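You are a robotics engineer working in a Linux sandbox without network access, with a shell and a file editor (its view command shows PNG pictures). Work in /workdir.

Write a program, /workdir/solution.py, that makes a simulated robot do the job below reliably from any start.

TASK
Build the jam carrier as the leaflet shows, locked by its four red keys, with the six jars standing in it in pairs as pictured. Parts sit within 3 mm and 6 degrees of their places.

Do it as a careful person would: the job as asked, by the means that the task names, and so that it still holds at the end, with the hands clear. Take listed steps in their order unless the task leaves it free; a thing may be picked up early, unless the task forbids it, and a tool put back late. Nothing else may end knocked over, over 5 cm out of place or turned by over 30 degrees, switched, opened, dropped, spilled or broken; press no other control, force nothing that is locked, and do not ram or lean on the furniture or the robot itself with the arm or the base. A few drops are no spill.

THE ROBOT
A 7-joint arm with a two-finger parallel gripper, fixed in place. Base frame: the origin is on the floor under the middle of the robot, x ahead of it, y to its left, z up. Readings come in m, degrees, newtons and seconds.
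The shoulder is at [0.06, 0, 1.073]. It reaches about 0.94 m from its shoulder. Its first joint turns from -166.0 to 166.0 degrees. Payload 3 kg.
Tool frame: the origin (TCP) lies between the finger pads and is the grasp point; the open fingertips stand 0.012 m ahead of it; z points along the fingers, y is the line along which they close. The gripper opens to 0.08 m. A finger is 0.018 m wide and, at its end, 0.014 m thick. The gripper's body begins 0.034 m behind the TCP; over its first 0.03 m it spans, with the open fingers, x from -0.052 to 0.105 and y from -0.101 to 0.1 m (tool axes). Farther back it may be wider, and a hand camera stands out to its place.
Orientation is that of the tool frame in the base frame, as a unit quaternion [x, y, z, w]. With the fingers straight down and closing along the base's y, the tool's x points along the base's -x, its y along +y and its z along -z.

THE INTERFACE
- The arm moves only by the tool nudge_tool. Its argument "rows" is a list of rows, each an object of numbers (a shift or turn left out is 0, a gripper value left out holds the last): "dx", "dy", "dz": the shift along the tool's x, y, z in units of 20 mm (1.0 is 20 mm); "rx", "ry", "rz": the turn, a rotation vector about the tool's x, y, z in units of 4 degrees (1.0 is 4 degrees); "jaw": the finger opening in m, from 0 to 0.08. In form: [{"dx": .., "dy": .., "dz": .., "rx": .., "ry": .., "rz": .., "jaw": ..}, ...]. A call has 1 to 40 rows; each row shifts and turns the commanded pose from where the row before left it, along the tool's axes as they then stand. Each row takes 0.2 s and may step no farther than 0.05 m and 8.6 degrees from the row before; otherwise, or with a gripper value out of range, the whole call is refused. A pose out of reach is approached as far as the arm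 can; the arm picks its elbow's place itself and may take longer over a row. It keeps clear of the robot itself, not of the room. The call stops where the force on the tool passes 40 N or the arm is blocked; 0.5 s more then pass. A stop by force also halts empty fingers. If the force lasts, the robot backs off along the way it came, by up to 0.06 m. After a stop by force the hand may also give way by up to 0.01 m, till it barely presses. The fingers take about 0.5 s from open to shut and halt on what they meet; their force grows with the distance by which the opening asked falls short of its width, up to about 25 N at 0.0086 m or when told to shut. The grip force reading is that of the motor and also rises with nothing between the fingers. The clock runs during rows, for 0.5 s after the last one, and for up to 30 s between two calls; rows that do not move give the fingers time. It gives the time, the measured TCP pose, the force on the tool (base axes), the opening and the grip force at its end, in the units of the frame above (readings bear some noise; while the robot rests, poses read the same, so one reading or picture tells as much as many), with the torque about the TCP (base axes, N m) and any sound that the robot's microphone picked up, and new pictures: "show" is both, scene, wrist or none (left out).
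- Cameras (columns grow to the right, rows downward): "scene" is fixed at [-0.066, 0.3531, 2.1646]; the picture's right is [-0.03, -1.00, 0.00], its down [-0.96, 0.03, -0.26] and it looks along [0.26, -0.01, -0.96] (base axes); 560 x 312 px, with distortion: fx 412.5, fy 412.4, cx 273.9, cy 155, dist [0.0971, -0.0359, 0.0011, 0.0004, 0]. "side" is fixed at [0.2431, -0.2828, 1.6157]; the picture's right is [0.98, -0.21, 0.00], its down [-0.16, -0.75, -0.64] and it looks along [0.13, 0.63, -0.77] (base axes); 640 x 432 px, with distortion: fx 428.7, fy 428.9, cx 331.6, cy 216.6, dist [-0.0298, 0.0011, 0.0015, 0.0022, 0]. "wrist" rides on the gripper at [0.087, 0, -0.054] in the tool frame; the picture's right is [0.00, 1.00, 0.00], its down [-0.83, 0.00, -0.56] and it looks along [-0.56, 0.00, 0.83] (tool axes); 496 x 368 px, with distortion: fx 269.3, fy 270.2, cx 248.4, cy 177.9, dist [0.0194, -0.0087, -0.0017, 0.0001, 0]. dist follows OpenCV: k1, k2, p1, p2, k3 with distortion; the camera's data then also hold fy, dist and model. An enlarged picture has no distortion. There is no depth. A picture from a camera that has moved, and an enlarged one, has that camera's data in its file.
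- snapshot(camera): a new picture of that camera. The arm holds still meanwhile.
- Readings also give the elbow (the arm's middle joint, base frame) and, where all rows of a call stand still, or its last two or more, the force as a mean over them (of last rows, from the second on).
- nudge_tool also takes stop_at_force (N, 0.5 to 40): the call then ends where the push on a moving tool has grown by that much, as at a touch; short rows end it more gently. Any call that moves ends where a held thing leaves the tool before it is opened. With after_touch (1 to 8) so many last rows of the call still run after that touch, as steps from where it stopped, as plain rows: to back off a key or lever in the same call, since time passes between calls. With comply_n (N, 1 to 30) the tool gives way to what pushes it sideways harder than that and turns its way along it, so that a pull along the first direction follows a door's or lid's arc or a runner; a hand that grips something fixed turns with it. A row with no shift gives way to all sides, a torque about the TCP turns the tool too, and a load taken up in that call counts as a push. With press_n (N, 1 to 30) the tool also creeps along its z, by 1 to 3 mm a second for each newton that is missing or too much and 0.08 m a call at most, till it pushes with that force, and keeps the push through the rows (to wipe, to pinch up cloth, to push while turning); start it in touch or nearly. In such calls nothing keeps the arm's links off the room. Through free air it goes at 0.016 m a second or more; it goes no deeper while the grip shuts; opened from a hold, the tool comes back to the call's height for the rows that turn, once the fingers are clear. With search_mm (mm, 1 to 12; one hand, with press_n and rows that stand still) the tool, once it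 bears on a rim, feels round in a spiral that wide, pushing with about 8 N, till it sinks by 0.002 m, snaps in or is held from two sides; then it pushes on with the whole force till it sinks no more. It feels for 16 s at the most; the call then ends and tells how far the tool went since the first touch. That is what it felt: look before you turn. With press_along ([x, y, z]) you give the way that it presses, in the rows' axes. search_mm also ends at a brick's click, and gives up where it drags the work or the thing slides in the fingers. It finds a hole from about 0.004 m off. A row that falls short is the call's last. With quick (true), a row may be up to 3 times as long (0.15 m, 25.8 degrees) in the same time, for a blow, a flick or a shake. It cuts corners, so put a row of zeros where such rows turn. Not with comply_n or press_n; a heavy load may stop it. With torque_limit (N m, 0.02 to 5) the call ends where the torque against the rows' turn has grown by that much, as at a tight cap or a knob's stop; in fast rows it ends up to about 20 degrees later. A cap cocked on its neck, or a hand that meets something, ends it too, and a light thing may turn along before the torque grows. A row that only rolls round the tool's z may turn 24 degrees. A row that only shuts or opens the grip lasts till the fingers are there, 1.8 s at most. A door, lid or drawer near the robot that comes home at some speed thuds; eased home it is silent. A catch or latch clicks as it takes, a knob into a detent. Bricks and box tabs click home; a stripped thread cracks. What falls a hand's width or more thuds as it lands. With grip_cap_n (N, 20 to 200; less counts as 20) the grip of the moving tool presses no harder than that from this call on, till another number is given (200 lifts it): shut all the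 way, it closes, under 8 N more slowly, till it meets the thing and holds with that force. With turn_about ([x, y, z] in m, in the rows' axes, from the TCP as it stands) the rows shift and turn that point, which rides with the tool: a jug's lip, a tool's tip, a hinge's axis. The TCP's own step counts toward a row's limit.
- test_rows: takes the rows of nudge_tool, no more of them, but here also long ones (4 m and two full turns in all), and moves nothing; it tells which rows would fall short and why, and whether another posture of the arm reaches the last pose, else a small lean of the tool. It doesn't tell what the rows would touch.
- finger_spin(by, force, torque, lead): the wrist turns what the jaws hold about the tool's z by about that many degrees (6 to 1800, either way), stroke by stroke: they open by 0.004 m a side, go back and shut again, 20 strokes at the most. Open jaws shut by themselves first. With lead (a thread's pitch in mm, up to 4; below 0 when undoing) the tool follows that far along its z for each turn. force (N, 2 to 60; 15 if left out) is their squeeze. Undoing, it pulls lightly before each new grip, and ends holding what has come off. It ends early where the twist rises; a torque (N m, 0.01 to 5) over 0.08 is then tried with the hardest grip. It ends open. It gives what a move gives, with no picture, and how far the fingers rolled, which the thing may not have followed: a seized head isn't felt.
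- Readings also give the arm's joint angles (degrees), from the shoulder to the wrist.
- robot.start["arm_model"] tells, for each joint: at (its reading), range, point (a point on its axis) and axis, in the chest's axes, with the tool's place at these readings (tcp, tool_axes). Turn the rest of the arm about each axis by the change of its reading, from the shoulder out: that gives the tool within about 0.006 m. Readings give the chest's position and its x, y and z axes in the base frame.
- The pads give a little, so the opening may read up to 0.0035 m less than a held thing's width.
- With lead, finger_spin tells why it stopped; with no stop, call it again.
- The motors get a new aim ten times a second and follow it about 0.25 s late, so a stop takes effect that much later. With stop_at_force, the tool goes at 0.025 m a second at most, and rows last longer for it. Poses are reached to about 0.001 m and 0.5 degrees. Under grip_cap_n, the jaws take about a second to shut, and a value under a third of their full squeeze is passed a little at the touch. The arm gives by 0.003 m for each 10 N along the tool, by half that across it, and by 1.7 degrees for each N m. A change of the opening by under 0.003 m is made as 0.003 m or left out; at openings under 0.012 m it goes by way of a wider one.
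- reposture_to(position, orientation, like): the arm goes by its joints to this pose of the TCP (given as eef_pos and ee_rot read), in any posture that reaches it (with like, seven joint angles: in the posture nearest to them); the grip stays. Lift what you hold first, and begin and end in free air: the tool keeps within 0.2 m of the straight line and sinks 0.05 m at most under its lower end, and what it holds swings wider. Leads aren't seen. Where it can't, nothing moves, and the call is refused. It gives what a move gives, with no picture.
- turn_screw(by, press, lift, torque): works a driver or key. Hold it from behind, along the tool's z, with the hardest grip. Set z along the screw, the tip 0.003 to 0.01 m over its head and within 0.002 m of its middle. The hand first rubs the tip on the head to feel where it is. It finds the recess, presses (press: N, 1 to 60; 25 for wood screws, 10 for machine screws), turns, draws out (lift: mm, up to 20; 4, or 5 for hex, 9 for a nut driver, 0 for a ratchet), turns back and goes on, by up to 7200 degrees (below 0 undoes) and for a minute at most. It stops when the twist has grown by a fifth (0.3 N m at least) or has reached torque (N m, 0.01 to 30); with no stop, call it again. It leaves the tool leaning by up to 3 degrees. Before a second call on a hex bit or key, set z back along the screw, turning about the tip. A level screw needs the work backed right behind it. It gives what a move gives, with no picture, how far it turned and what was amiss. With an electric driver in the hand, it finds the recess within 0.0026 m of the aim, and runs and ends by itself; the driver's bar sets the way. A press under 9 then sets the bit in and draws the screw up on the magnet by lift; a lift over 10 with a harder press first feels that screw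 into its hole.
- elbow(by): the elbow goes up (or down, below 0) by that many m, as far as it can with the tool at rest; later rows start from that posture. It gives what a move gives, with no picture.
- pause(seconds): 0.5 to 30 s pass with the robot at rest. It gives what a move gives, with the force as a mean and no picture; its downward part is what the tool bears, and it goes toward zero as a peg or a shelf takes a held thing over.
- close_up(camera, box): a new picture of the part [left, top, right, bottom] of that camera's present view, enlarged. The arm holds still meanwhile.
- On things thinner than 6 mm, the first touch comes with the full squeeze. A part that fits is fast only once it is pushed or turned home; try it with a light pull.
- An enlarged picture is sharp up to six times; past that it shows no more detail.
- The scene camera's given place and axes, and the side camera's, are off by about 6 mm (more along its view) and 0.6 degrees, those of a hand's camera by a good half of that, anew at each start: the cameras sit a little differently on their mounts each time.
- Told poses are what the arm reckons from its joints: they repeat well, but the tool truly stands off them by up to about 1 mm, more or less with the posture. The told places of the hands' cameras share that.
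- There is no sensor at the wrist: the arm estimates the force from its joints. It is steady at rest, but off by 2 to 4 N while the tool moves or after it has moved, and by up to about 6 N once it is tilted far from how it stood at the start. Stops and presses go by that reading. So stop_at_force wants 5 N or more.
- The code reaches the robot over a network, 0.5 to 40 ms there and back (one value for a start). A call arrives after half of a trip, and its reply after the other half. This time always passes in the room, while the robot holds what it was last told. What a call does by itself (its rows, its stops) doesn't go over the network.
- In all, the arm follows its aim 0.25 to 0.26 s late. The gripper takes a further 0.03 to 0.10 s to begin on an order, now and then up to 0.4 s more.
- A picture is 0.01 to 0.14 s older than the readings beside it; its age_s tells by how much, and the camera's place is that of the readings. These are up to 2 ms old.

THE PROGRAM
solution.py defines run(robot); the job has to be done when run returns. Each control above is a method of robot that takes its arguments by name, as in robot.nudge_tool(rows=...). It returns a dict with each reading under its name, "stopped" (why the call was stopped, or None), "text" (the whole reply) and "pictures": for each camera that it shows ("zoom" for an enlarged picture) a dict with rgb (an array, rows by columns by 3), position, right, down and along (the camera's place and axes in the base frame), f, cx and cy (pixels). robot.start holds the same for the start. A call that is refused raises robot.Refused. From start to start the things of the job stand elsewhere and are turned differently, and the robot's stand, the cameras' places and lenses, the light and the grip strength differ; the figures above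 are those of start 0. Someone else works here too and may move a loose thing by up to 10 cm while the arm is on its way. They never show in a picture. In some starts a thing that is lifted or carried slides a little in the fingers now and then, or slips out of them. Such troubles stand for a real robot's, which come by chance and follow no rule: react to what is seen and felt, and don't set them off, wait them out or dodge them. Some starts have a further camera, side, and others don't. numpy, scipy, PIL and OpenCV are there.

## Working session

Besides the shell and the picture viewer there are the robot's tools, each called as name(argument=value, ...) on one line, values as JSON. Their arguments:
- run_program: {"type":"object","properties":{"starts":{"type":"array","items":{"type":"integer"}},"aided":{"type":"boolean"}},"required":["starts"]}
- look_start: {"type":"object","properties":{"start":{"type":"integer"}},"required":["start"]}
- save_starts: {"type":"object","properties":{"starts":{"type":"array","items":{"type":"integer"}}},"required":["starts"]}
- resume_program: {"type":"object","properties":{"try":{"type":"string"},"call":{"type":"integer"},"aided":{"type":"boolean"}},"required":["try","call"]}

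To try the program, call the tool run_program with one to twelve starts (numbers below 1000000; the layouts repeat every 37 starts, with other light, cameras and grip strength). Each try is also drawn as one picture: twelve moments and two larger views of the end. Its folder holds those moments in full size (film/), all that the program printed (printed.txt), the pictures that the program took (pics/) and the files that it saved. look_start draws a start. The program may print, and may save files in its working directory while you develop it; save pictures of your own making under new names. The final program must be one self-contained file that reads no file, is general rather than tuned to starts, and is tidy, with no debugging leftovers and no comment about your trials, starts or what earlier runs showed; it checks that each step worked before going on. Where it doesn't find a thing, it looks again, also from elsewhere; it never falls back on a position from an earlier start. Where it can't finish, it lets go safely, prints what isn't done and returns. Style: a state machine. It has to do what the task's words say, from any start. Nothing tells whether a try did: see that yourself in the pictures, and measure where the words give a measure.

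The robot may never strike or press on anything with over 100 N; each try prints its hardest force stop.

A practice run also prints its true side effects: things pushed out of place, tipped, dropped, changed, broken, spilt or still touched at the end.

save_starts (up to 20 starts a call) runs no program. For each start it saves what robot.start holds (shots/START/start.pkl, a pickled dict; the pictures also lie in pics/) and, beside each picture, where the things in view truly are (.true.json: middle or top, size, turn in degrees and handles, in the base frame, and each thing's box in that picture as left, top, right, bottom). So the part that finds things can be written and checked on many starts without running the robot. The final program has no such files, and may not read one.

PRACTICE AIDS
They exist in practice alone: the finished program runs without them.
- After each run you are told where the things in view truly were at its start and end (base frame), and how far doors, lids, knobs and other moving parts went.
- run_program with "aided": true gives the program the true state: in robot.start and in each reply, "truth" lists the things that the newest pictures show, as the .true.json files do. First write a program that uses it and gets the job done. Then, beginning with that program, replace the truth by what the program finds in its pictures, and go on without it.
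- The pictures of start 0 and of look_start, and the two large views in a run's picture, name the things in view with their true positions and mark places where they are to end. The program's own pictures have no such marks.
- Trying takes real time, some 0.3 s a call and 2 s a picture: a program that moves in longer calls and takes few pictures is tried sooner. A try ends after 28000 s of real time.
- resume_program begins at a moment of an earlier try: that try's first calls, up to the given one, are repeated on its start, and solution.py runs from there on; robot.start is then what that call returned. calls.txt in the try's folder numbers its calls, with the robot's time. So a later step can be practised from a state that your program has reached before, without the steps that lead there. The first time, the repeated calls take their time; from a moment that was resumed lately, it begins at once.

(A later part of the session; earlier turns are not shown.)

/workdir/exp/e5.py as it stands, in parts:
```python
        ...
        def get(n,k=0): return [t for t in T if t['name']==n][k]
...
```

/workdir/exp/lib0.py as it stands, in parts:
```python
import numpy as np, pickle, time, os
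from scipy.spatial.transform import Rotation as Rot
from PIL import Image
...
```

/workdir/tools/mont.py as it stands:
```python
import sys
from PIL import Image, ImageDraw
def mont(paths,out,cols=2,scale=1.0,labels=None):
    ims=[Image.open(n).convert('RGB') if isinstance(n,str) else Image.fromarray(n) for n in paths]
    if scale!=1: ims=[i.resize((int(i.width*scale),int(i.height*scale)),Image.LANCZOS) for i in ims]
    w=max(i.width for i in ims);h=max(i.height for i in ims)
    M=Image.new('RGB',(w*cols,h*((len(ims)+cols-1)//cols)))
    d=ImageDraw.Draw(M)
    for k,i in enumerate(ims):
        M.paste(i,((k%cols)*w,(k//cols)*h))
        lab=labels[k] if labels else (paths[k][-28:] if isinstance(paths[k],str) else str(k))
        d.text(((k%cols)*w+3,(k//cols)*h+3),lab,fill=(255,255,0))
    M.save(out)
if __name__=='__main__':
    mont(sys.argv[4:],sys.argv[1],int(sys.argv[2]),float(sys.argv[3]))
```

```bash
mkdir -p /workdir/src && cd /workdir && cat > src/a_geometry.py <<'E'
"""Builds the jam carrier. Lengths are in mm, angles in degrees, poses are 4 x 4 matrices."""
import itertools

import cv2
import numpy as np
from scipy.spatial.transform import Rotation

X, Y, Z = np.eye(3)


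# ---------------------------------------------------------------- poses

def pose(rotation=None, position=(0, 0, 0)):
    T = np.eye(4)
    if rotation is not None:
        T[:3, :3] = rotation
    T[:3, 3] = position
    return T


def shift(x=0.0, y=0.0, z=0.0):
    return pose(None, (x, y, z))


def spin(axis, angle):
    return pose(Rotation.from_rotvec(np.radians(angle) * np.asarray(axis, float)).as_matrix())


def inv(T):
    return pose(T[:3, :3].T, -T[:3, :3].T @ T[:3, 3])


def apply(T, points):
    return np.asarray(points, float) @ T[:3, :3].T + T[:3, 3]


def motion(six):
    """The pose of a shift and a rotation vector."""
    return pose(Rotation.from_rotvec(np.radians(six[3:])).as_matrix(), six[:3])


def six_of(T):
    return np.r_[T[:3, 3], np.degrees(Rotation.from_matrix(T[:3, :3]).as_rotvec())]


def apart(A, B):
    """The distance and the angle between two poses."""
    d = six_of(inv(A) @ B)
    return np.linalg.norm(d[:3]), np.linalg.norm(d[3:])


def between(A, B, share):
    return A @ motion(six_of(inv(A) @ B) * share)


def shifted(T, vector):
    return pose(T[:3, :3], T[:3, 3] + vector)


def unit(v):
    return v / np.maximum(np.linalg.norm(v, axis=-1, keepdims=True), 1e-9)


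def heading(v):
    return np.degrees(np.arctan2(v[1], v[0]))


def level(angle):
    return np.array([np.cos(np.radians(angle)), np.sin(np.radians(angle)), 0.0])


def wrap(angle, period=360.0):
    return (angle + period / 2) % period - period / 2


# ---------------------------------------------------------------- shapes

class Prism:
    """An outline with holes, drawn in two of the axes and pushed out along the third."""

    def __init__(self, axes, span, outline, *holes, round_=False):
        self.axes = ['xyz'.index(a) for a in axes]
        self.low, self.high = span
        self.round = round_
        loops = [self._wound(outline, 1)] + [self._wound(h, -1) for h in holes]
        self.a = np.vstack(loops)
        self.b = np.vstack([np.roll(loop, -1, 0) for loop in loops])
        self.normal = unit((self.b - self.a)[:, ::-1] * (1, -1))
        self.normal_before = unit((self.a - np.vstack([np.roll(loop, 1, 0) for loop in loops]))[:, ::-1] * (1, -1))
        self.corners = np.vstack([self.lift(self.a, self.low), self.lift(self.a, self.high)])

    @staticmethod
    def _wound(loop, sense):
        p = np.array(loop, float)
        area = np.sum(p[:, 0] * np.roll(p[:, 1], -1) - p[:, 1] * np.roll(p[:, 0], -1))
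        return p if area * sense > 0 else p[::-1]

    def lift(self, flat, height):
        out = np.empty((len(flat), 3))
        out[:, self.axes[:2]] = flat
        out[:, self.axes[2]] = height
        return out

    def covers(self, flat):
        u, v = flat[:, :1], flat[:, 1:]
        (au, av), (bu, bv) = self.a.T, self.b.T
        spans = (av > v) != (bv > v)
        return (spans & (u < au + (v - av) * (bu - au) / np.where(bv == av, 1, bv - av))).sum(1) % 2 == 1

    def hides(self, points, eye):
        """For each point, whether its line to the eye passes through the prism."""
        p = points[:, self.axes]
        d = eye[self.axes] - p
        w = np.where(np.abs(d[:, 2]) < 1e-9, 1e-9, d[:, 2])
        ends = np.clip(np.sort(np.c_[self.low - p[:, 2], self.high - p[:, 2]] / w[:, None], 1), 0, 1)
        s, e = p[:, :2] + d[:, :2] * ends[:, :1], p[:, :2] + d[:, :2] * ends[:, 1:]
        near = (ends[:, 1] > ends[:, 0]) & (np.maximum(s, e) > self.a.min(0)).all(1) \
            & (np.minimum(s, e) < self.a.max(0)).all(1)
        s, e = s[near, None], e[near, None]

        def side(a, b, c):
            return (b[..., 0] - a[..., 0]) * (c[..., 1] - a[..., 1]) > (b[..., 1] - a[..., 1]) * (c[..., 0] - a[..., 0])

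        cut = (side(s, e, self.a) != side(s, e, self.b)) & (side(self.a, self.b, s) != side(self.a, self.b, e))
        near[near] = cut.any(1) | self.covers(s[:, 0])
        return near

    def edges(self):
        """Each edge as its ends, the normals of its two faces and whether it only shows in outline."""
        out = []
        walls, before = self.lift(self.normal, 0), self.lift(self.normal_before, 0)
        for height, sense in ((self.low, -1), (self.high, 1)):
            cap = np.eye(3)[self.axes[2]] * sense
            out += [(a, b, n, cap, False) for a, b, n in zip(self.lift(self.a, height), self.lift(self.b, height), walls)]
        return out + [(a, b, n, m, self.round)
                      for a, b, n, m in zip(self.lift(self.a, self.low), self.lift(self.a, self.high), walls, before)]

    def skin(self, step):
        """Points all over the surface."""
        rim = np.vstack([np.linspace(a, b, int(np.linalg.norm(b - a) / step) + 1, endpoint=False)
                         for a, b in zip(self.a, self.b)])
        face = self.face_points(step)
        heights = np.linspace(self.low, self.high, int((self.high - self.low) / step) + 2)
        return np.vstack([self.lift(rim, h) for h in heights] + [self.lift(face, self.low), self.lift(face, self.high)])

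    def face_points(self, step):
        low, high = self.a.min(0), self.a.max(0)
        count = np.maximum(np.round((high - low) / step), 1)
        grid = np.array(list(itertools.product(*[(np.arange(n) + 0.5) / n for n in count]))) * (high - low) + low
        return grid[self.covers(grid)]


class Shape:
    """A rigid body made of prisms, with points along its edges and over its surface."""

    def __init__(self, *prisms, step=6.0):
        self.prisms = prisms
        self.corners = np.vstack([p.corners for p in prisms])
        self.low, self.high = self.corners.min(0), self.corners.max(0)
        self.middle = (self.low + self.high) / 2
        self.radius = np.linalg.norm(self.high - self.low) / 2
        self.skin = np.vstack([p.skin(step) for p in prisms])
        rows = []
        for a, b, n, m, smooth in [e for p in prisms for e in p.edges()]:
            count = max(1, int(round(np.linalg.norm(b - a) / (step / 6))))
            points = a + (b - a) * ((np.arange(count) + 0.5) / count)[:, None]
            rows.append(np.c_[points, np.tile(np.r_[unit(b - a), n, m, smooth], (count, 1))])
        rows = np.vstack(rows)
        free = np.ones(len(rows), bool)
        for p in prisms if len(prisms) > 1 else ():
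            for out, back in ((6, 9), (9, 6)):
                q = (rows[:, :3] + 0.3 * rows[:, out:out + 3] - 0.1 * rows[:, back:back + 3])[:, p.axes]
                free &= ~((q[:, 2] > p.low) & (q[:, 2] < p.high) & p.covers(q[:, :2]))
        self.rim = rows[free]

    def hides(self, points, eye):
        hidden = np.zeros(len(points), bool)
        ray = unit(points - eye)
        near = np.linalg.norm(np.cross(ray, self.middle - eye), axis=1) < self.radius
        if near.any():
            hidden[near] = np.any([p.hides(points[near], eye) for p in self.prisms], 0)
        return hidden


def rectangle(u0, u1, v0, v1):
    return [(u0, v0), (u1, v0), (u1, v1), (u0, v1)]


def box(x0, x1, y0, y1, z0, z1):
    return Prism('xyz', (z0, z1), rectangle(x0, x1, y0, y1))


def drum(radius, z0, z1):
    return Prism('xyz', (z0, z1), [radius * level(a)[:2] for a in range(0, 360, 15)], round_=True)


def mirrored(half):
    """An outline from its half on the positive side of the first axis."""
    return half + [(-u, v) for u, v in half[::-1]]


def fourfold(quarter):
    return mirrored([(u, -v) for u, v in quarter] + quarter[::-1])


def slot(middle, half, mouth, depth):
    """A slot with chamfers in an outline that runs along the first axis; depth is signed."""
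    chamfer = np.sign(depth) * 2
    return [(middle - half - 2, mouth), (middle - half, mouth + chamfer), (middle - half, mouth + depth),
            (middle + half, mouth + depth), (middle + half, mouth + chamfer), (middle + half + 2, mouth)]


KEY_HOLES = [rectangle(100, 117, -4.5, 4.5), rectangle(-117, -100, -4.5, 4.5)]
FLOOR_OUTLINE = fourfold([(90, 68), (90, 24), (124, 24), (127, 21)])
FLOOR = Shape(Prism('xyz', (12, 24), FLOOR_OUTLINE, rectangle(-90, 90, -2.5, 2.5), *KEY_HOLES))
END = Shape(Prism('xzy', (-5, 5),
                  mirrored([(78, 0), (78, 70), (70.5, 70), (68.5, 68), (68.5, 45.5), (59.5, 45.5), (59.5, 65.5),
                            (23.5, 152), (15.5, 159)]),
                  rectangle(-24.5, 24.5, 11.5, 24.5), rectangle(-10.5, 10.5, 127.5, 144.5)))
SIDE = Shape(Prism('xzy', (-4, 4), mirrored(slot(95.25, 5.75, 0, 22.5) + [(113, 0), (113, 46)])))
LONG = Shape(Prism('xzy', (-2, 2), mirrored([(87, 0), (89, 2), (89, 42)] + slot(30.4, 2.5, 42, -18.25)[::-1])))
SHORT = Shape(Prism('xzy', (-2, 2), slot(0, 2.5, 0, 18.25) + [(59, 0), (59, 36), (-59, 36), (-59, 0)]))
BAR = Shape(Prism('xyz', (0, 16), fourfold([(124, 10), (127, 7)]), *KEY_HOLES))
KEY = Shape(Prism('yzx', (-8, 8), mirrored([(4, 0), (4, 20), (8, 20), (8, 38)])), step=4.0)
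JAR = Shape(drum(26, 0, 58), drum(23, 58, 74))
E
cat > src/b_vision.py <<'E'


# ---------------------------------------------------------------- pictures

class Picture:
    """A picture without distortion, with the camera's pose."""

    def __init__(self, data, told, mount):
        rgb = np.ascontiguousarray(data['rgb'])
        self.f = np.array([data['f'], data.get('fy', data['f'])], float)
        self.c = np.array([data['cx'], data['cy']], float)
        self.size = np.array(rgb.shape[1::-1])
        if np.any(data.get('dist', 0)):
            K = np.array([[self.f[0], 0, self.c[0]], [0, self.f[1], self.c[1]], [0, 0, 1]])
            maps = cv2.initUndistortRectifyMap(K, np.array(data['dist'], float), None, K, rgb.shape[1::-1], cv2.CV_32F)
            rgb = cv2.remap(rgb, *maps, cv2.INTER_CUBIC, borderMode=cv2.BORDER_REPLICATE)
        self.rgb = cv2.GaussianBlur(rgb.astype(np.float32), (0, 0), 0.6)
        self.told = told
        self.camera = told @ mount
        self.in_front = []

    def project(self, points):
        v = (points - self.camera[:3, 3]) @ self.camera[:3, :3]
        return v[..., :2] / np.maximum(v[..., 2:], 1.0) * self.f + self.c

    def shows(self, pixels, border=2):
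        return ((pixels > border) & (pixels < self.size - 1 - border)).all(-1)

    def ray(self, pixels):
        return unit(np.concatenate([(pixels - self.c) / self.f, np.ones(np.shape(pixels)[:-1] + (1,))], -1)
                    @ self.camera[:3, :3].T)

    def hidden(self, points, bodies):
        eye = self.camera[:3, 3]
        hidden = np.zeros(len(points), bool)
        for shape, T in bodies:
            back = inv(T)
            hidden |= shape.hides(apply(back, points), apply(back, eye))
        return hidden


def sample(image, pixels):
    flat = pixels.reshape(-1, 2).astype(np.float32)
    padded = np.resize(flat, (-(-len(flat) // 1000), 1000, 2))
    values = cv2.remap(image, padded, None, cv2.INTER_LINEAR, borderMode=cv2.BORDER_REPLICATE)
    return values.reshape((-1,) + image.shape[2:])[:len(flat)].reshape(pixels.shape[:-1] + image.shape[2:])


class Edges:
    """The points on a shape's edges that a picture should show, with the picture's contrast across each."""

    def __init__(self, picture, shape, T, others, reach, colour=None, spacing=4.0):
        self.picture = picture
        eye = apply(inv(T), picture.camera[:3, 3])
        rim = shape.rim
        view = unit(eye - rim[:, :3])
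        first, second = (view * rim[:, 6:9]).sum(1), (view * rim[:, 9:12]).sum(1)
        outline = (first > 0) != (second > 0)
        keep = outline | ((first > 0) & (second > 0) & (rim[:, 12] == 0))
        keep &= picture.shows(picture.project(apply(T, rim[:, :3])), 4)
        rim, outline = rim[keep], outline[keep]
        points = apply(T, rim[:, :3])
        step = picture.project(apply(T, rim[:, :3] + rim[:, 3:6] * shape.pitch)) - picture.project(points)
        run = np.floor(np.cumsum(np.minimum(np.linalg.norm(step, axis=1), spacing)) / spacing)
        keep = np.diff(run, prepend=-1) > 0
        keep[keep] = ~shape.hides(rim[keep, :3] + 0.2 * (rim[keep, 6:9] + rim[keep, 9:12]), eye)
        rim, outline, points, step = rim[keep], outline[keep], points[keep], step[keep]
        pixels = picture.project(points)
        normal = unit(step[:, ::-1] * (1, -1))
        outward = picture.project(apply(T, rim[:, :3] + rim[:, 6:9] + rim[:, 9:12])) - pixels
        normal *= np.where((normal * outward).sum(1) < 0, -1, 1)[:, None]
        depth = np.linalg.norm(points - picture.camera[:3, 3], axis=1)
        keep = np.ones(len(points), bool)
        for side in (-2.5, 2.5):
            beside = picture.camera[:3, 3] + picture.ray(pixels + side * normal) * (depth - 1.5)[:, None]
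            keep &= ~picture.hidden(beside, others + picture.in_front)
        self.local, self.outline = rim[keep, :3], outline[keep]
        self.pixels, self.normal, self.scale = pixels[keep], normal[keep], picture.f[0] / depth[keep]
        self.count = int(keep.sum())
        if self.count:
            self._read(reach, colour)

    def _read(self, reach, colour):
        half = int(np.clip(reach * np.median(self.scale), 4, 70))
        self.offsets = np.arange(-half - 2, half + 2.1, 0.5)
        line = self.pixels[:, None] + self.normal[:, None] * self.offsets[:, None]
        along = self.normal[:, None, ::-1] * (1, -1)
        profile = sum(sample(self.picture.rgb, line + k * along) for k in (-1.2, 0, 1.2)) / 3
        change = np.linalg.norm(profile[:, 4:] - profile[:, :-4], axis=2)
        light = np.linalg.norm(profile[:, 4:] + profile[:, :-4], axis=2) / 2
        self.offsets, line = self.offsets[2:-2], line[:, 2:-2]
        self.change = change
        contrast = change / (light + 40)
        self.strength = contrast ** 2 / (contrast ** 2 + 0.06 ** 2) * self.picture.shows(line)
        if colour is not None:
            own = self.picture.colour(colour)
            self.strength *= 0.25 + 0.75 * np.maximum(sample(own, line - 1.5 * self.normal[:, None]),
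                                                      sample(own, line - 3.0 * self.normal[:, None]))
        self.peak = np.zeros(change.shape, bool)
        self.peak[:, 1:-1] = (change[:, 1:-1] >= change[:, :-2]) & (change[:, 1:-1] > change[:, 2:])

    def predicted(self, T):
        return ((self.picture.project(apply(T, self.local)) - self.pixels) * self.normal).sum(1)

    def match(self, predicted, spread):
        """The offset of the likeliest edge near each predicted offset, and how much it counts."""
        miss = (self.offsets - predicted[:, None]) / spread[:, None]
        merit = self.peak * self.strength * np.exp(-0.5 * miss ** 2)
        rows, best = np.arange(self.count), np.clip(merit.argmax(1), 1, len(self.offsets) - 2)
        a, b, c = (self.change[rows, best + k] for k in (-1, 0, 1))
        return self.offsets[best] + 0.25 * np.clip((a - c) / np.minimum(a - 2 * b + c, -1e-6), -1, 1), merit[rows, best]


def slopes(predict, size=6):
    base = predict(np.zeros(size))
    return base, np.stack([(predict(0.01 * e) - base) / 0.01 for e in np.eye(size)], 1)


class Fit:
    """A shape's pose from its edges in some pictures.

    The first guess is trusted to within `slack`: three shifts and three turns in the axes of `frame`.
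    """

    def __init__(self, shape, guess, pictures, slack, frame=None, others=(), colour=None):
        self.frame = guess @ shift(*shape.middle) if frame is None else frame
        self.within = inv(self.frame) @ guess
        self.slack = np.array(slack, float)
        self.lever = np.r_[1, 1, 1, np.full(3, np.radians(shape.radius))]
        self.six = np.zeros(6)
        self.support, self.seen, self.doubt = 0.0, 0, self.slack
        for reach in (2.5 * np.max(self.slack * self.lever), 2.5, 1.5):
            self.edges = [Edges(p, shape, self.pose, list(others), reach, colour) for p in pictures]
            self.edges = [e for e in self.edges if e.count > 3]
            if not self.edges:
                self.support, self.seen = 0.0, 0
                return
            if reach > 2.5:
                self._scan()
            for spread in (1.2, 0.8, 0.6) if reach > 1.5 else (0.6, 0.45, 0.45):
                self._refine(spread)

    @property
    def pose(self):
        return self._at(self.six)

    def _at(self, six):
        return self.frame @ motion(six) @ self.within

    def _linear(self, edges):
        return slopes(lambda d: edges.predicted(self._at(self.six + d)))

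    def _scan(self):
        """Tries many poses within the slack, in ever smaller clouds round the best."""
        random = np.random.default_rng(0)
        lines = [(e, self._linear(e)[1]) for e in self.edges]
        leaders = np.zeros((1, 6))
        width = np.max(self.slack * self.lever)
        for count in (2500, 1200, 800):
            spread = np.minimum(self.slack, width / self.lever)
            trials = np.vstack([leaders, np.resize(leaders, (count, 6)) + random.normal(size=(count, 6)) * spread])
            width = max(width / 4, 0.3)
            score = np.zeros(len(trials))
            for e, J in lines:
                blur = max(2 * 0.7 * width * np.median(e.scale), 1.5)
                kernel = np.exp(-0.5 * (np.arange(-int(2 * blur), int(2 * blur) + 1) / blur) ** 2)
                ridge = grey_dilation(np.log(e.peak * e.strength + 1e-3), structure=np.log(kernel)[None])
                index = np.clip((trials @ J.T - e.offsets[0]) * 2 + 0.5, 0, len(e.offsets) - 1).astype(int)
                score += np.exp(ridge)[np.arange(e.count), index].sum(1)
            score = score / sum(e.count for e in self.edges) - 0.006 * ((trials / self.slack) ** 2).sum(1)
            leaders = trials[np.argsort(-score)[:12]]
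        self.six = leaders[0]

    def _refine(self, spread):
        H, g = np.diag(self.slack ** -2.0), -self.six / self.slack ** 2
        merits = []
        for e in self.edges:
            predicted, J = self._linear(e)
            found, merit = e.match(predicted, np.hypot(spread * e.scale, spread * 1.5))
            weight = merit / (0.8 ** 2 + (0.5 * e.scale) ** 2)
            H, g = H + J.T @ (J * weight[:, None]), g + J.T @ (weight * (found - predicted))
            merits.append(merit)
        self.six = self.six + np.linalg.solve(H, g)
        merits, outline = np.concatenate(merits), np.concatenate([e.outline for e in self.edges])
        self.support, self.seen = merits[outline].sum() / max(outline.sum(), 1), len(merits)
        self.doubt = np.sqrt(np.diag(np.linalg.inv(H)))
E
sed -i 's/^from scipy.spatial.transform import Rotation/from scipy.ndimage import grey_dilation\nfrom scipy.spatial.transform import Rotation/' src/a_geometry.py
sed -i 's/^        self.prisms = prisms$/        self.prisms = prisms\n        self.pitch = step \/ 6/; s/int(round(np.linalg.norm(b - a) \/ (step \/ 6)))/int(round(np.linalg.norm(b - a) \/ self.pitch))/' src/a_geometry.py
cat > tools/dev.py <<'E'
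import glob,pickle,sys,os,time
import numpy as np
_src=''.join(open(f).read() for f in sorted(glob.glob('/workdir/src/*.py')))
open('/tmp/core.py','w').write(_src)
sys.path.insert(0,'/tmp'); sys.path.insert(0,'/workdir/tools')
from core import *
import core
from mont import mont
np.set_printoptions(precision=2,suppress=True,linewidth=200)
STARTS=[1,2,3,4,5,6,8,11,13,16,17,19]
def load(p): return pickle.load(open(p,'rb'))
def campose(d):
    return pose(Rotation.from_matrix(np.c_[d['right'],d['down'],d['along']]).as_matrix(),np.array(d['position'])*1000)
def toolpose(d): return pose(d['R'],np.array(d['eef'])*1000)
def overlay(pic,bodies,scale=2,others=(),col=(0,255,255)):
    im=cv2.resize(np.clip(pic.rgb,0,255).astype(np.uint8),None,fx=scale,fy=scale,interpolation=cv2.INTER_CUBIC)
    for shape,T in bodies:
        e=Edges(pic,shape,T,[o for o in others if o[1] is not T],1.0,spacing=3.0)
        for p,o in zip(e.pixels,e.outline):
            cv2.circle(im,tuple(((p+0.5)*scale*16-8).astype(int)),10,col if o else (255,0,255),-1,cv2.LINE_AA,4)
    return im
def truthpose(t,z0):
    return shift(t['centre'][0]*1000,t['centre'][1]*1000,z0)@spin(Z,t['yaw'])
E
cat > /tmp/t1.py <<'E'
import sys; sys.path.insert(0,'/workdir/tools')
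from dev import *
s=1
T=load(f'runs/007_start{s}/truth.pkl'); F=truthpose([t for t in T if t['name']=='carrier floor'][0],740)
ims=[]
for n in ['fl0','fl1','fl2','fl3']:
    d=load(f'runs/007_start{s}/{n}.pkl'); p=Picture(d,campose(d),np.eye(4))
    t=time.time(); f=Fit(FLOOR,F,[p],[4,4,3,1,1,1]); print(n,f.six,f.support,f.seen,f.doubt,time.time()-t)
    ims.append(overlay(p,[(FLOOR,f.pose)]))
mont(ims,'pics/m.png',2)
E
python3 /tmp/t1.py
```

```text
fl0 [ 1.69  0.05 -4.44 -0.49 -0.1   0.01] 0.8723021182980992 299 [0.2  0.28 0.4  0.22 0.28 0.18] 0.038068532943725586
fl1 [ 1.13 -0.9  -4.54  0.47 -0.06 -0.06] 0.7908462655467862 310 [0.19 0.11 0.55 0.42 0.27 0.07] 0.0334622859954834
fl2 [ 1.64 -1.52 -4.36 -0.16 -0.03 -0.02] 0.8896273021675885 359 [0.21 0.07 0.27 0.35 0.32 0.05] 0.042189598083496094
fl3 [ 1.4   0.67 -4.7   0.16 -0.44 -0.03] 0.8324575837568816 311 [0.19 0.1  0.54 0.41 0.26 0.07] 0.02425694465637207
```

View /workdir/pics/m.png

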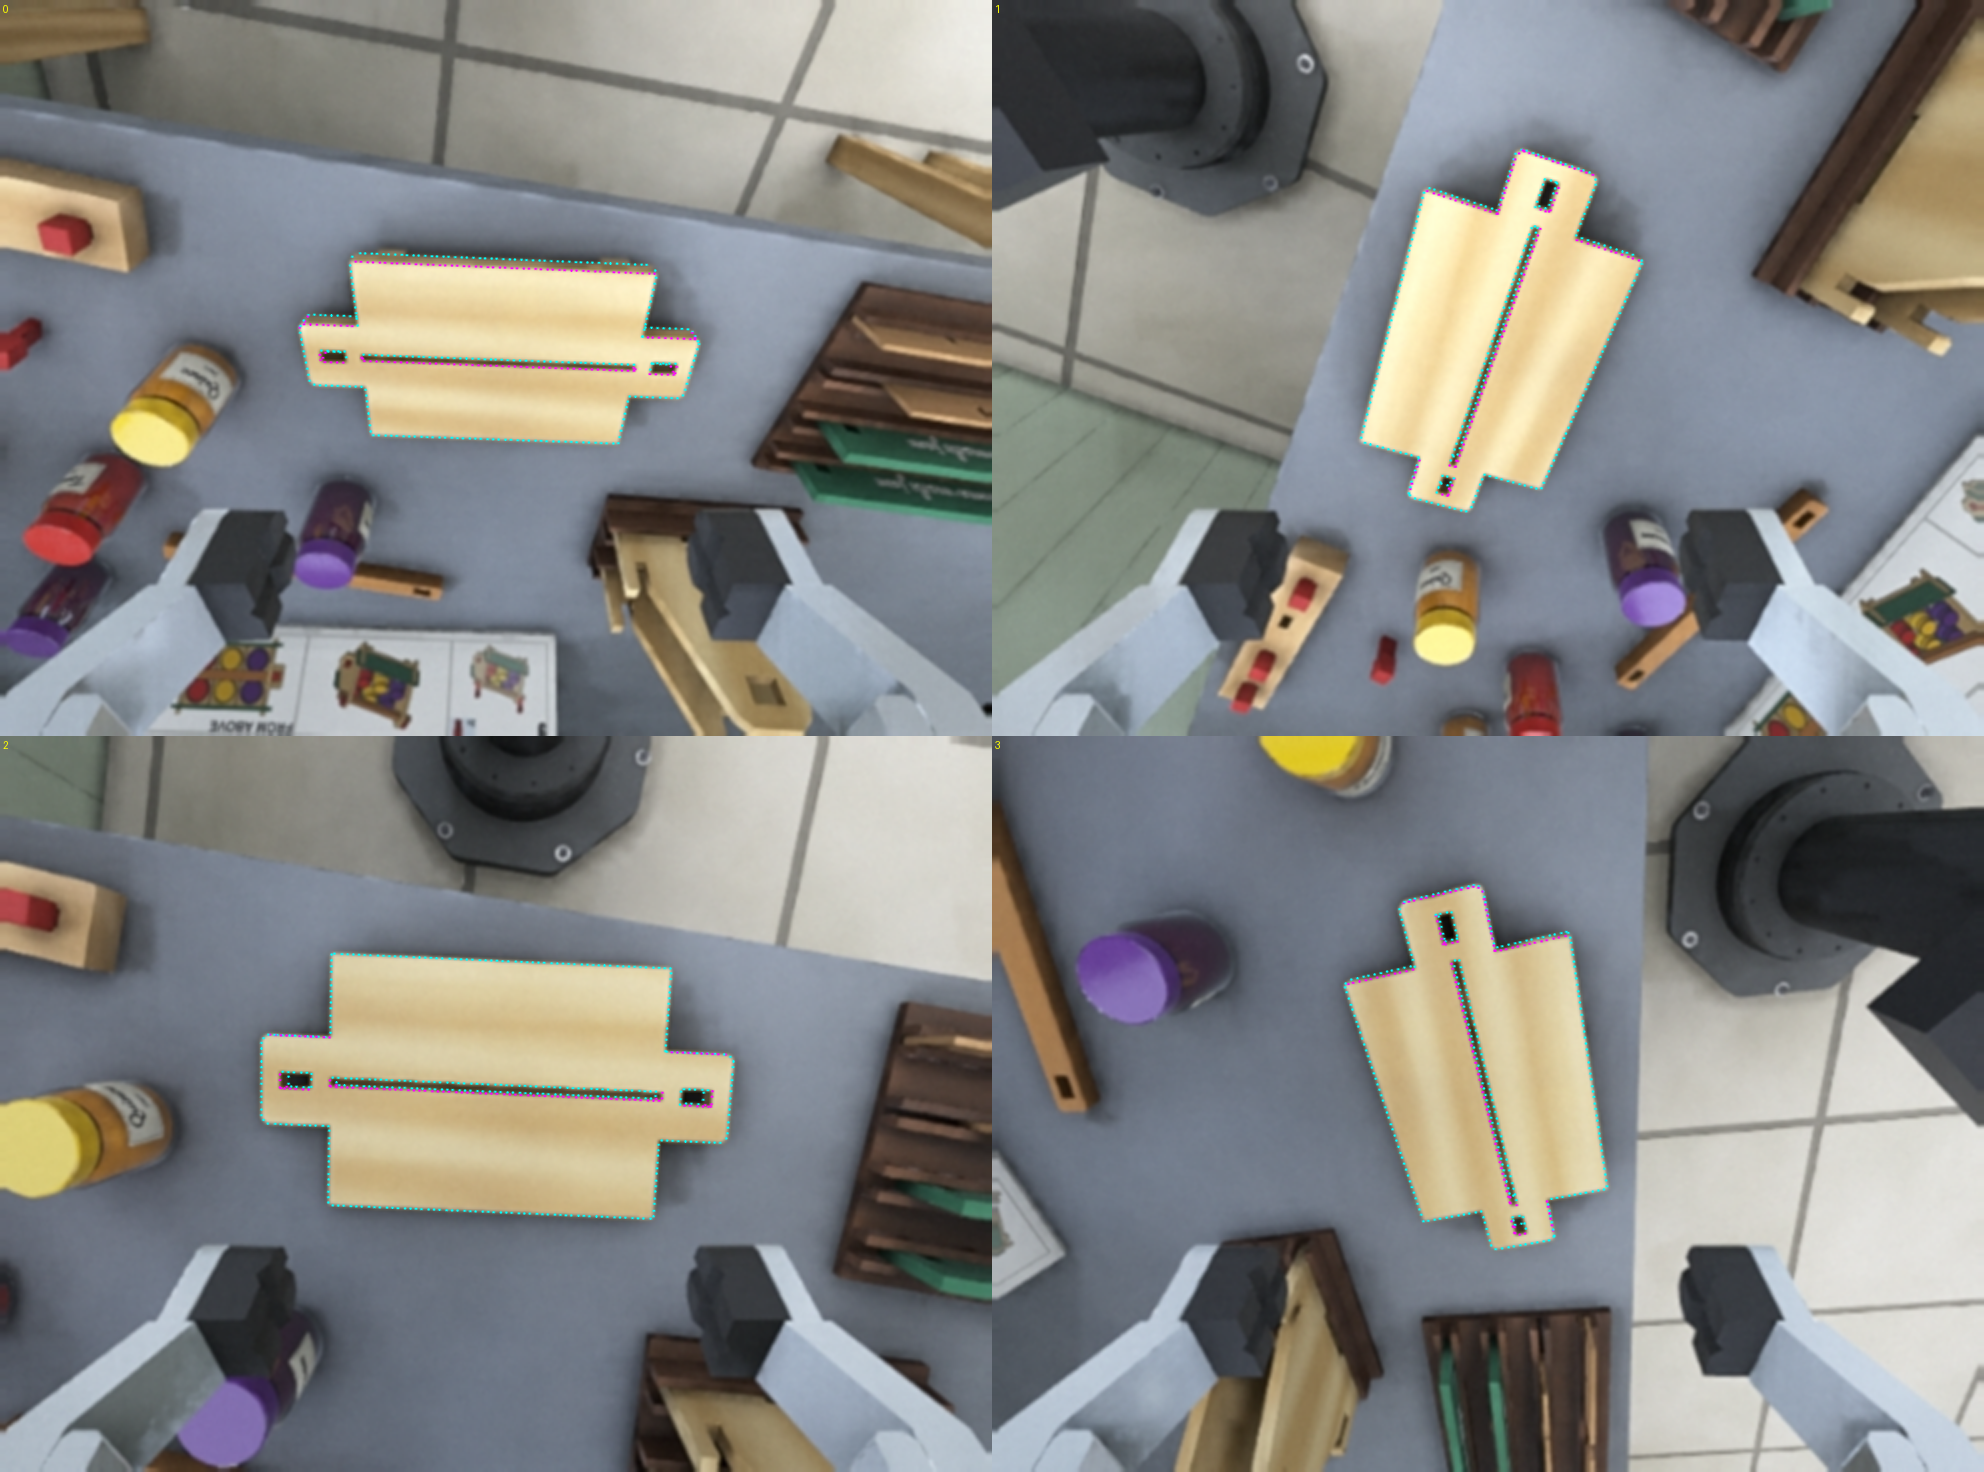

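```bash
cd /workdir && cat > /tmp/t2.py <<'E'
import sys; sys.path.insert(0,'/workdir/tools')
from dev import *
a=np.radians(34.22); NOM=pose(np.array([[0,1,0],[-np.cos(a),0,-np.sin(a)],[-np.sin(a),0,np.cos(a)]]).T,(86.7,0,-53.8))
def calib(ds,F,mode,zs=5,verbose=False):
    pics=[Picture(d,campose(d) if mode=='cam' else toolpose(d)@NOM,np.eye(4)) for d in ds]
    obs=[]
    for p in pics:
        f=Fit(FLOOR,F,[p],[4,4,3,1,1,1]); e=Edges(p,FLOOR,f.pose,[],1.5)
        found,m=e.match(np.zeros(e.count),np.full(e.count,0.9)); obs.append((e,found,m))
    sl=np.array([3,3,3,.4,.4,.4, 20,20,zs,.01,.01,10])
    def res(x):
        out=[]
        for e,found,m in obs:
            e.picture.camera=e.picture.told@motion(x[:6])
            out.append((e.predicted(F@motion(x[6:]))-found)*np.sqrt(m))
        return np.concatenate(out+[x/sl])
    x=np.zeros(12)
    for i in range(4):
        r,J=slopes(lambda d:res(x+d),12); x=x-np.linalg.lstsq(J,r,rcond=None)[0]
    r=res(x)
    per=[Fit(FLOOR,F@motion(x[6:]),[p],[2,2,2,.01,.01,1]).six[[0,1,2,5]] for p in pics]
    return x,np.sqrt(np.mean(r**2)),np.sqrt(np.diag(np.linalg.inv(J.T@J))),np.array(per)
if __name__=='__main__':
  for s in STARTS:
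    T=load(f'runs/007_start{s}/truth.pkl'); F=truthpose([t for t in T if t['name']=='carrier floor'][0],740)
    ds=[load(f) for f in sorted(glob.glob(f'runs/007_start{s}/fl?.pkl'))+[f'runs/007_start{s}/sv1.pkl']]
    for mode in ('cam','tool'):
        x,r,sd,per=calib(ds,F,mode)
        print(s,mode,x[:6],x[[6,7,8,11]],round(r,3),np.sqrt((per**2).mean(0)))
  print(sd)
E
python3 /tmp/t2.py
```

```text
1 cam [ 1.13  0.65 -3.67 -0.22 -0.06  0.29] [ 0.97 -0.08 -0.52 -0.31] 0.349 [0.1  0.09 0.34 0.03]
1 tool [ 0.77  0.58 -3.85 -0.21 -0.07  0.3 ] [ 0.13  0.6  -0.36 -0.34] 0.354 [0.19 0.11 0.29 0.03]
2 cam [-4.53  1.42  6.58 -0.23  0.4   0.44] [ 1.43 -1.24  0.   -0.34] 0.322 [0.1  0.12 0.24 0.06]
2 tool [-5.1   1.09  6.2  -0.3   0.49  0.71] [ 1.31 -0.49  0.38 -0.55] 0.374 [0.34 0.29 0.36 0.08]
3 cam [-0.03 -0.71 10.75  0.23 -0.45 -0.06] [ 0.05  0.27 -0.2   0.17] 0.323 [0.11 0.14 0.33 0.02]
3 tool [-0.3  -0.32 10.72  0.27 -0.38 -0.01] [ 0.11 -0.03 -0.21  0.09] 0.332 [0.19 0.14 0.32 0.03]
4 cam [ 6.01 -3.52 -1.2   0.23  0.07 -0.53] [0.21 0.97 1.24 0.7 ] 0.393 [0.54 0.17 0.36 0.12]
4 tool [ 6.03 -2.56 -0.23  0.41  0.12 -0.57] [ 0.61 -0.13  0.06  0.78] 0.37 [0.43 0.17 0.26 0.09]
5 cam [-3.23 -4.01  5.5   0.01  0.37  0.07] [0.75 0.22 0.95 0.16] 0.35 [0.23 0.21 0.28 0.05]
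5 tool [-2.71 -4.77  6.36 -0.05  0.27 -0.21] [ 0.42  0.43 -0.09  0.41] 0.338 [0.21 0.19 0.27 0.06]
6 cam [-0.96 -0.49  3.1   0.26  0.03  0.24] [0.86 0.99 0.09 0.04] 0.328 [0.17 0.05 0.06 0.03]
6 tool [-0.55 -0.75  3.74  0.3   0.    0.16] [ 0.69  0.06 -0.6   0.09] 0.331 [0.16 0.1  0.16 0.05]
8 cam [-1.09  1.12  2.26 -0.13  0.56 -0.11] [-0.28 -0.47 -0.03  0.24] 0.325 [0.15 0.14 0.22 0.02]
8 tool [-1.1   1.11  2.55 -0.05  0.56  0.19] [ 0.06  0.41 -0.43 -0.05] 0.325 [0.08 0.11 0.18 0.08]
11 cam [ 2.35  0.28  0.42 -0.14  0.01  0.28] [-0.48 -0.2  -0.36 -0.31] 0.318 [0.16 0.1  0.38 0.04]
11 tool [ 1.03 -0.02  0.6  -0.23  0.24 -0.19] [ 0.07  0.48 -0.52  0.13] 0.319 [0.12 0.06 0.32 0.07]
13 cam [-1.66  1.25  2.21  0.08  0.56 -0.07] [ 0.02 -1.5  -1.52 -0.58] 0.306 [0.18 0.07 0.45 0.08]
13 tool [-1.95  1.3   2.67  0.11  0.56 -0.34] [-0.37 -0.65 -2.01 -0.25] 0.338 [0.26 0.21 0.41 0.09]
16 cam [-1.63  0.85 -4.17 -0.37  0.34 -0.27] [ 0.25  0.16 -1.18 -0.13] 0.346 [0.08 0.1  0.27 0.03]
16 tool [-1.66 -0.02 -3.85 -0.48  0.29 -0.13] [ 0.3   0.74 -1.33 -0.26] 0.348 [0.09 0.05 0.21 0.04]
17 cam [-1.46 -3.71 -3.9  -0.08  0.24 -0.13] [-0.29  2.06 -0.09  0.41] 0.3 [0.2  0.16 0.12 0.08]
17 tool [-1.67 -3.6  -3.35 -0.07  0.31 -0.33] [ 0.05  1.01 -0.57  0.64] 0.3 [0.23 0.14 0.25 0.1 ]
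19 cam [-2.62 -1.72  2.95  0.21 -0.21 -0.12] [-0.54 -1.8   2.14  0.61] 0.39 [0.27 0.12 0.28 0.05]
19 tool [-3.61 -2.5   3.13  0.1  -0.04 -0.08] [ 0.01 -0.69  1.91  0.55] 0.39 [0.27 0.12 0.28 0.05]
[0.38 0.38 0.31 0.07 0.06 0.16 0.08 0.07 0.31 0.01 0.01 0.16]
```

```bash
cd /workdir && cat > /tmp/t3.py <<'E'
import sys; sys.path.insert(0,'/workdir/tools'); sys.path.insert(0,'/tmp')
from dev import *
from t2 import calib,NOM
mounts={}; ims=[]
for s in STARTS:
    T=load(f'runs/007_start{s}/truth.pkl'); F=truthpose([t for t in T if t['name']=='carrier floor'][0],740)
    ds=[load(f) for f in sorted(glob.glob(f'runs/007_start{s}/fl?.pkl'))+[f'runs/007_start{s}/sv1.pkl']]
    x,r,sd,per=calib(ds,F,'tool',zs=0.01); M=NOM@motion(x[:6]); mounts[s]=M
    y=np.arange(-75,75,0.1); z=np.arange(20,-35,-0.1)
    P=np.stack(np.broadcast_arrays(9.0,y[None,:],z[:,None]),-1)
    acc=[]
    for f in glob.glob(f'runs/007_start{s}/*[0-9ab].pkl'):
        d=load(f); p=Picture(d,M,np.eye(4)); acc.append(sample(p.rgb,p.project(P)))
    im=np.median(acc,0); ims.append(im); print(s,x[:6],d['gap'])
pickle.dump(mounts,open('/tmp/mounts.pkl','wb'))
def grid(im):
    im=np.clip(im,0,255).astype(np.uint8).copy()
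    for yy in range(-70,71,10): im[:,int((yy+75)*10)]=(255,0,0) 
    for zz in range(-30,20,10): im[int((20-zz)*10)]=(255,0,0)
    return im
mont([grid(np.mean(ims,0)),grid(ims[2]),grid(ims[9])],'pics/m.png',1)
# tip edge z and inner edge y per start
for s,im in zip(STARTS,ims):
    g=im.mean(2); out=[]
    for y0 in (-47,47):
        c=g[:,int((y0+75)*10)-20:int((y0+75)*10)+20].mean(1); d=np.abs(np.gradient(cv2.GaussianBlur(c[:,None],(0,0),3)[:,0]))[:160]; out.append(20-d.argmax()/10)
    for y0 in (-1,1):
        c=g[150:230].mean(0); d=np.abs(np.gradient(cv2.GaussianBlur(c[:,None],(0,0),3)[:,0])); yy=np.arange(-75,75,0.1); k=(yy*y0>48)&(yy*y0<60); out.append(yy[k][d[k].argmax()])
    print(s,np.array(out))
E
python3 /tmp/t3.py
```

```text
1 [ 0.56  0.25 -4.13 -0.28 -0.04  0.21] 0.0799
2 [-5.01  1.14  6.5  -0.27  0.47  0.77] 0.0799
3 [-0.36 -0.37 10.56  0.24 -0.38 -0.04] 0.08
4 [ 6.03 -2.61 -0.17  0.41  0.12 -0.57] 0.08
5 [-2.7  -4.8   6.29 -0.06  0.26 -0.22] 0.08
6 [-0.79 -1.26  3.26  0.18  0.04 -0.01] 0.0799
8 [-1.14  1.1   2.19 -0.08  0.57  0.16] 0.0802
11 [ 0.77 -0.04  0.16 -0.26  0.28 -0.29] 0.0802
13 [-1.65  1.39  1.02 -0.    0.52 -0.49] 0.08
16 [-1.49 -0.06 -4.91 -0.57  0.27 -0.05] 0.08
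17 [-1.69 -3.51 -3.81 -0.1   0.31 -0.36] 0.0801
19 [-3.05 -2.32  4.66  0.25 -0.12 -0.37] 0.08
1 [  9.    8.6 -50.1  48.2]
2 [  9.4   8.  -50.6  48.3]
3 [  9.2   9.1 -49.2  49.5]
4 [  6.3   7.4 -48.   49.7]
5 [  9.9  10.3 -49.8  49.7]
6 [  9.8  10.1 -49.2  50. ]
8 [  9.4   9.  -49.4  48.8]
11 [  9.3  10.1 -49.5  49.4]
13 [  8.6   9.2 -49.8  49.5]
16 [  9.6   9.6 -48.9  50.6]
17 [  9.3   9.5 -48.8  49.6]
19 [  7.5   8.3 -48.3  49.1]
```

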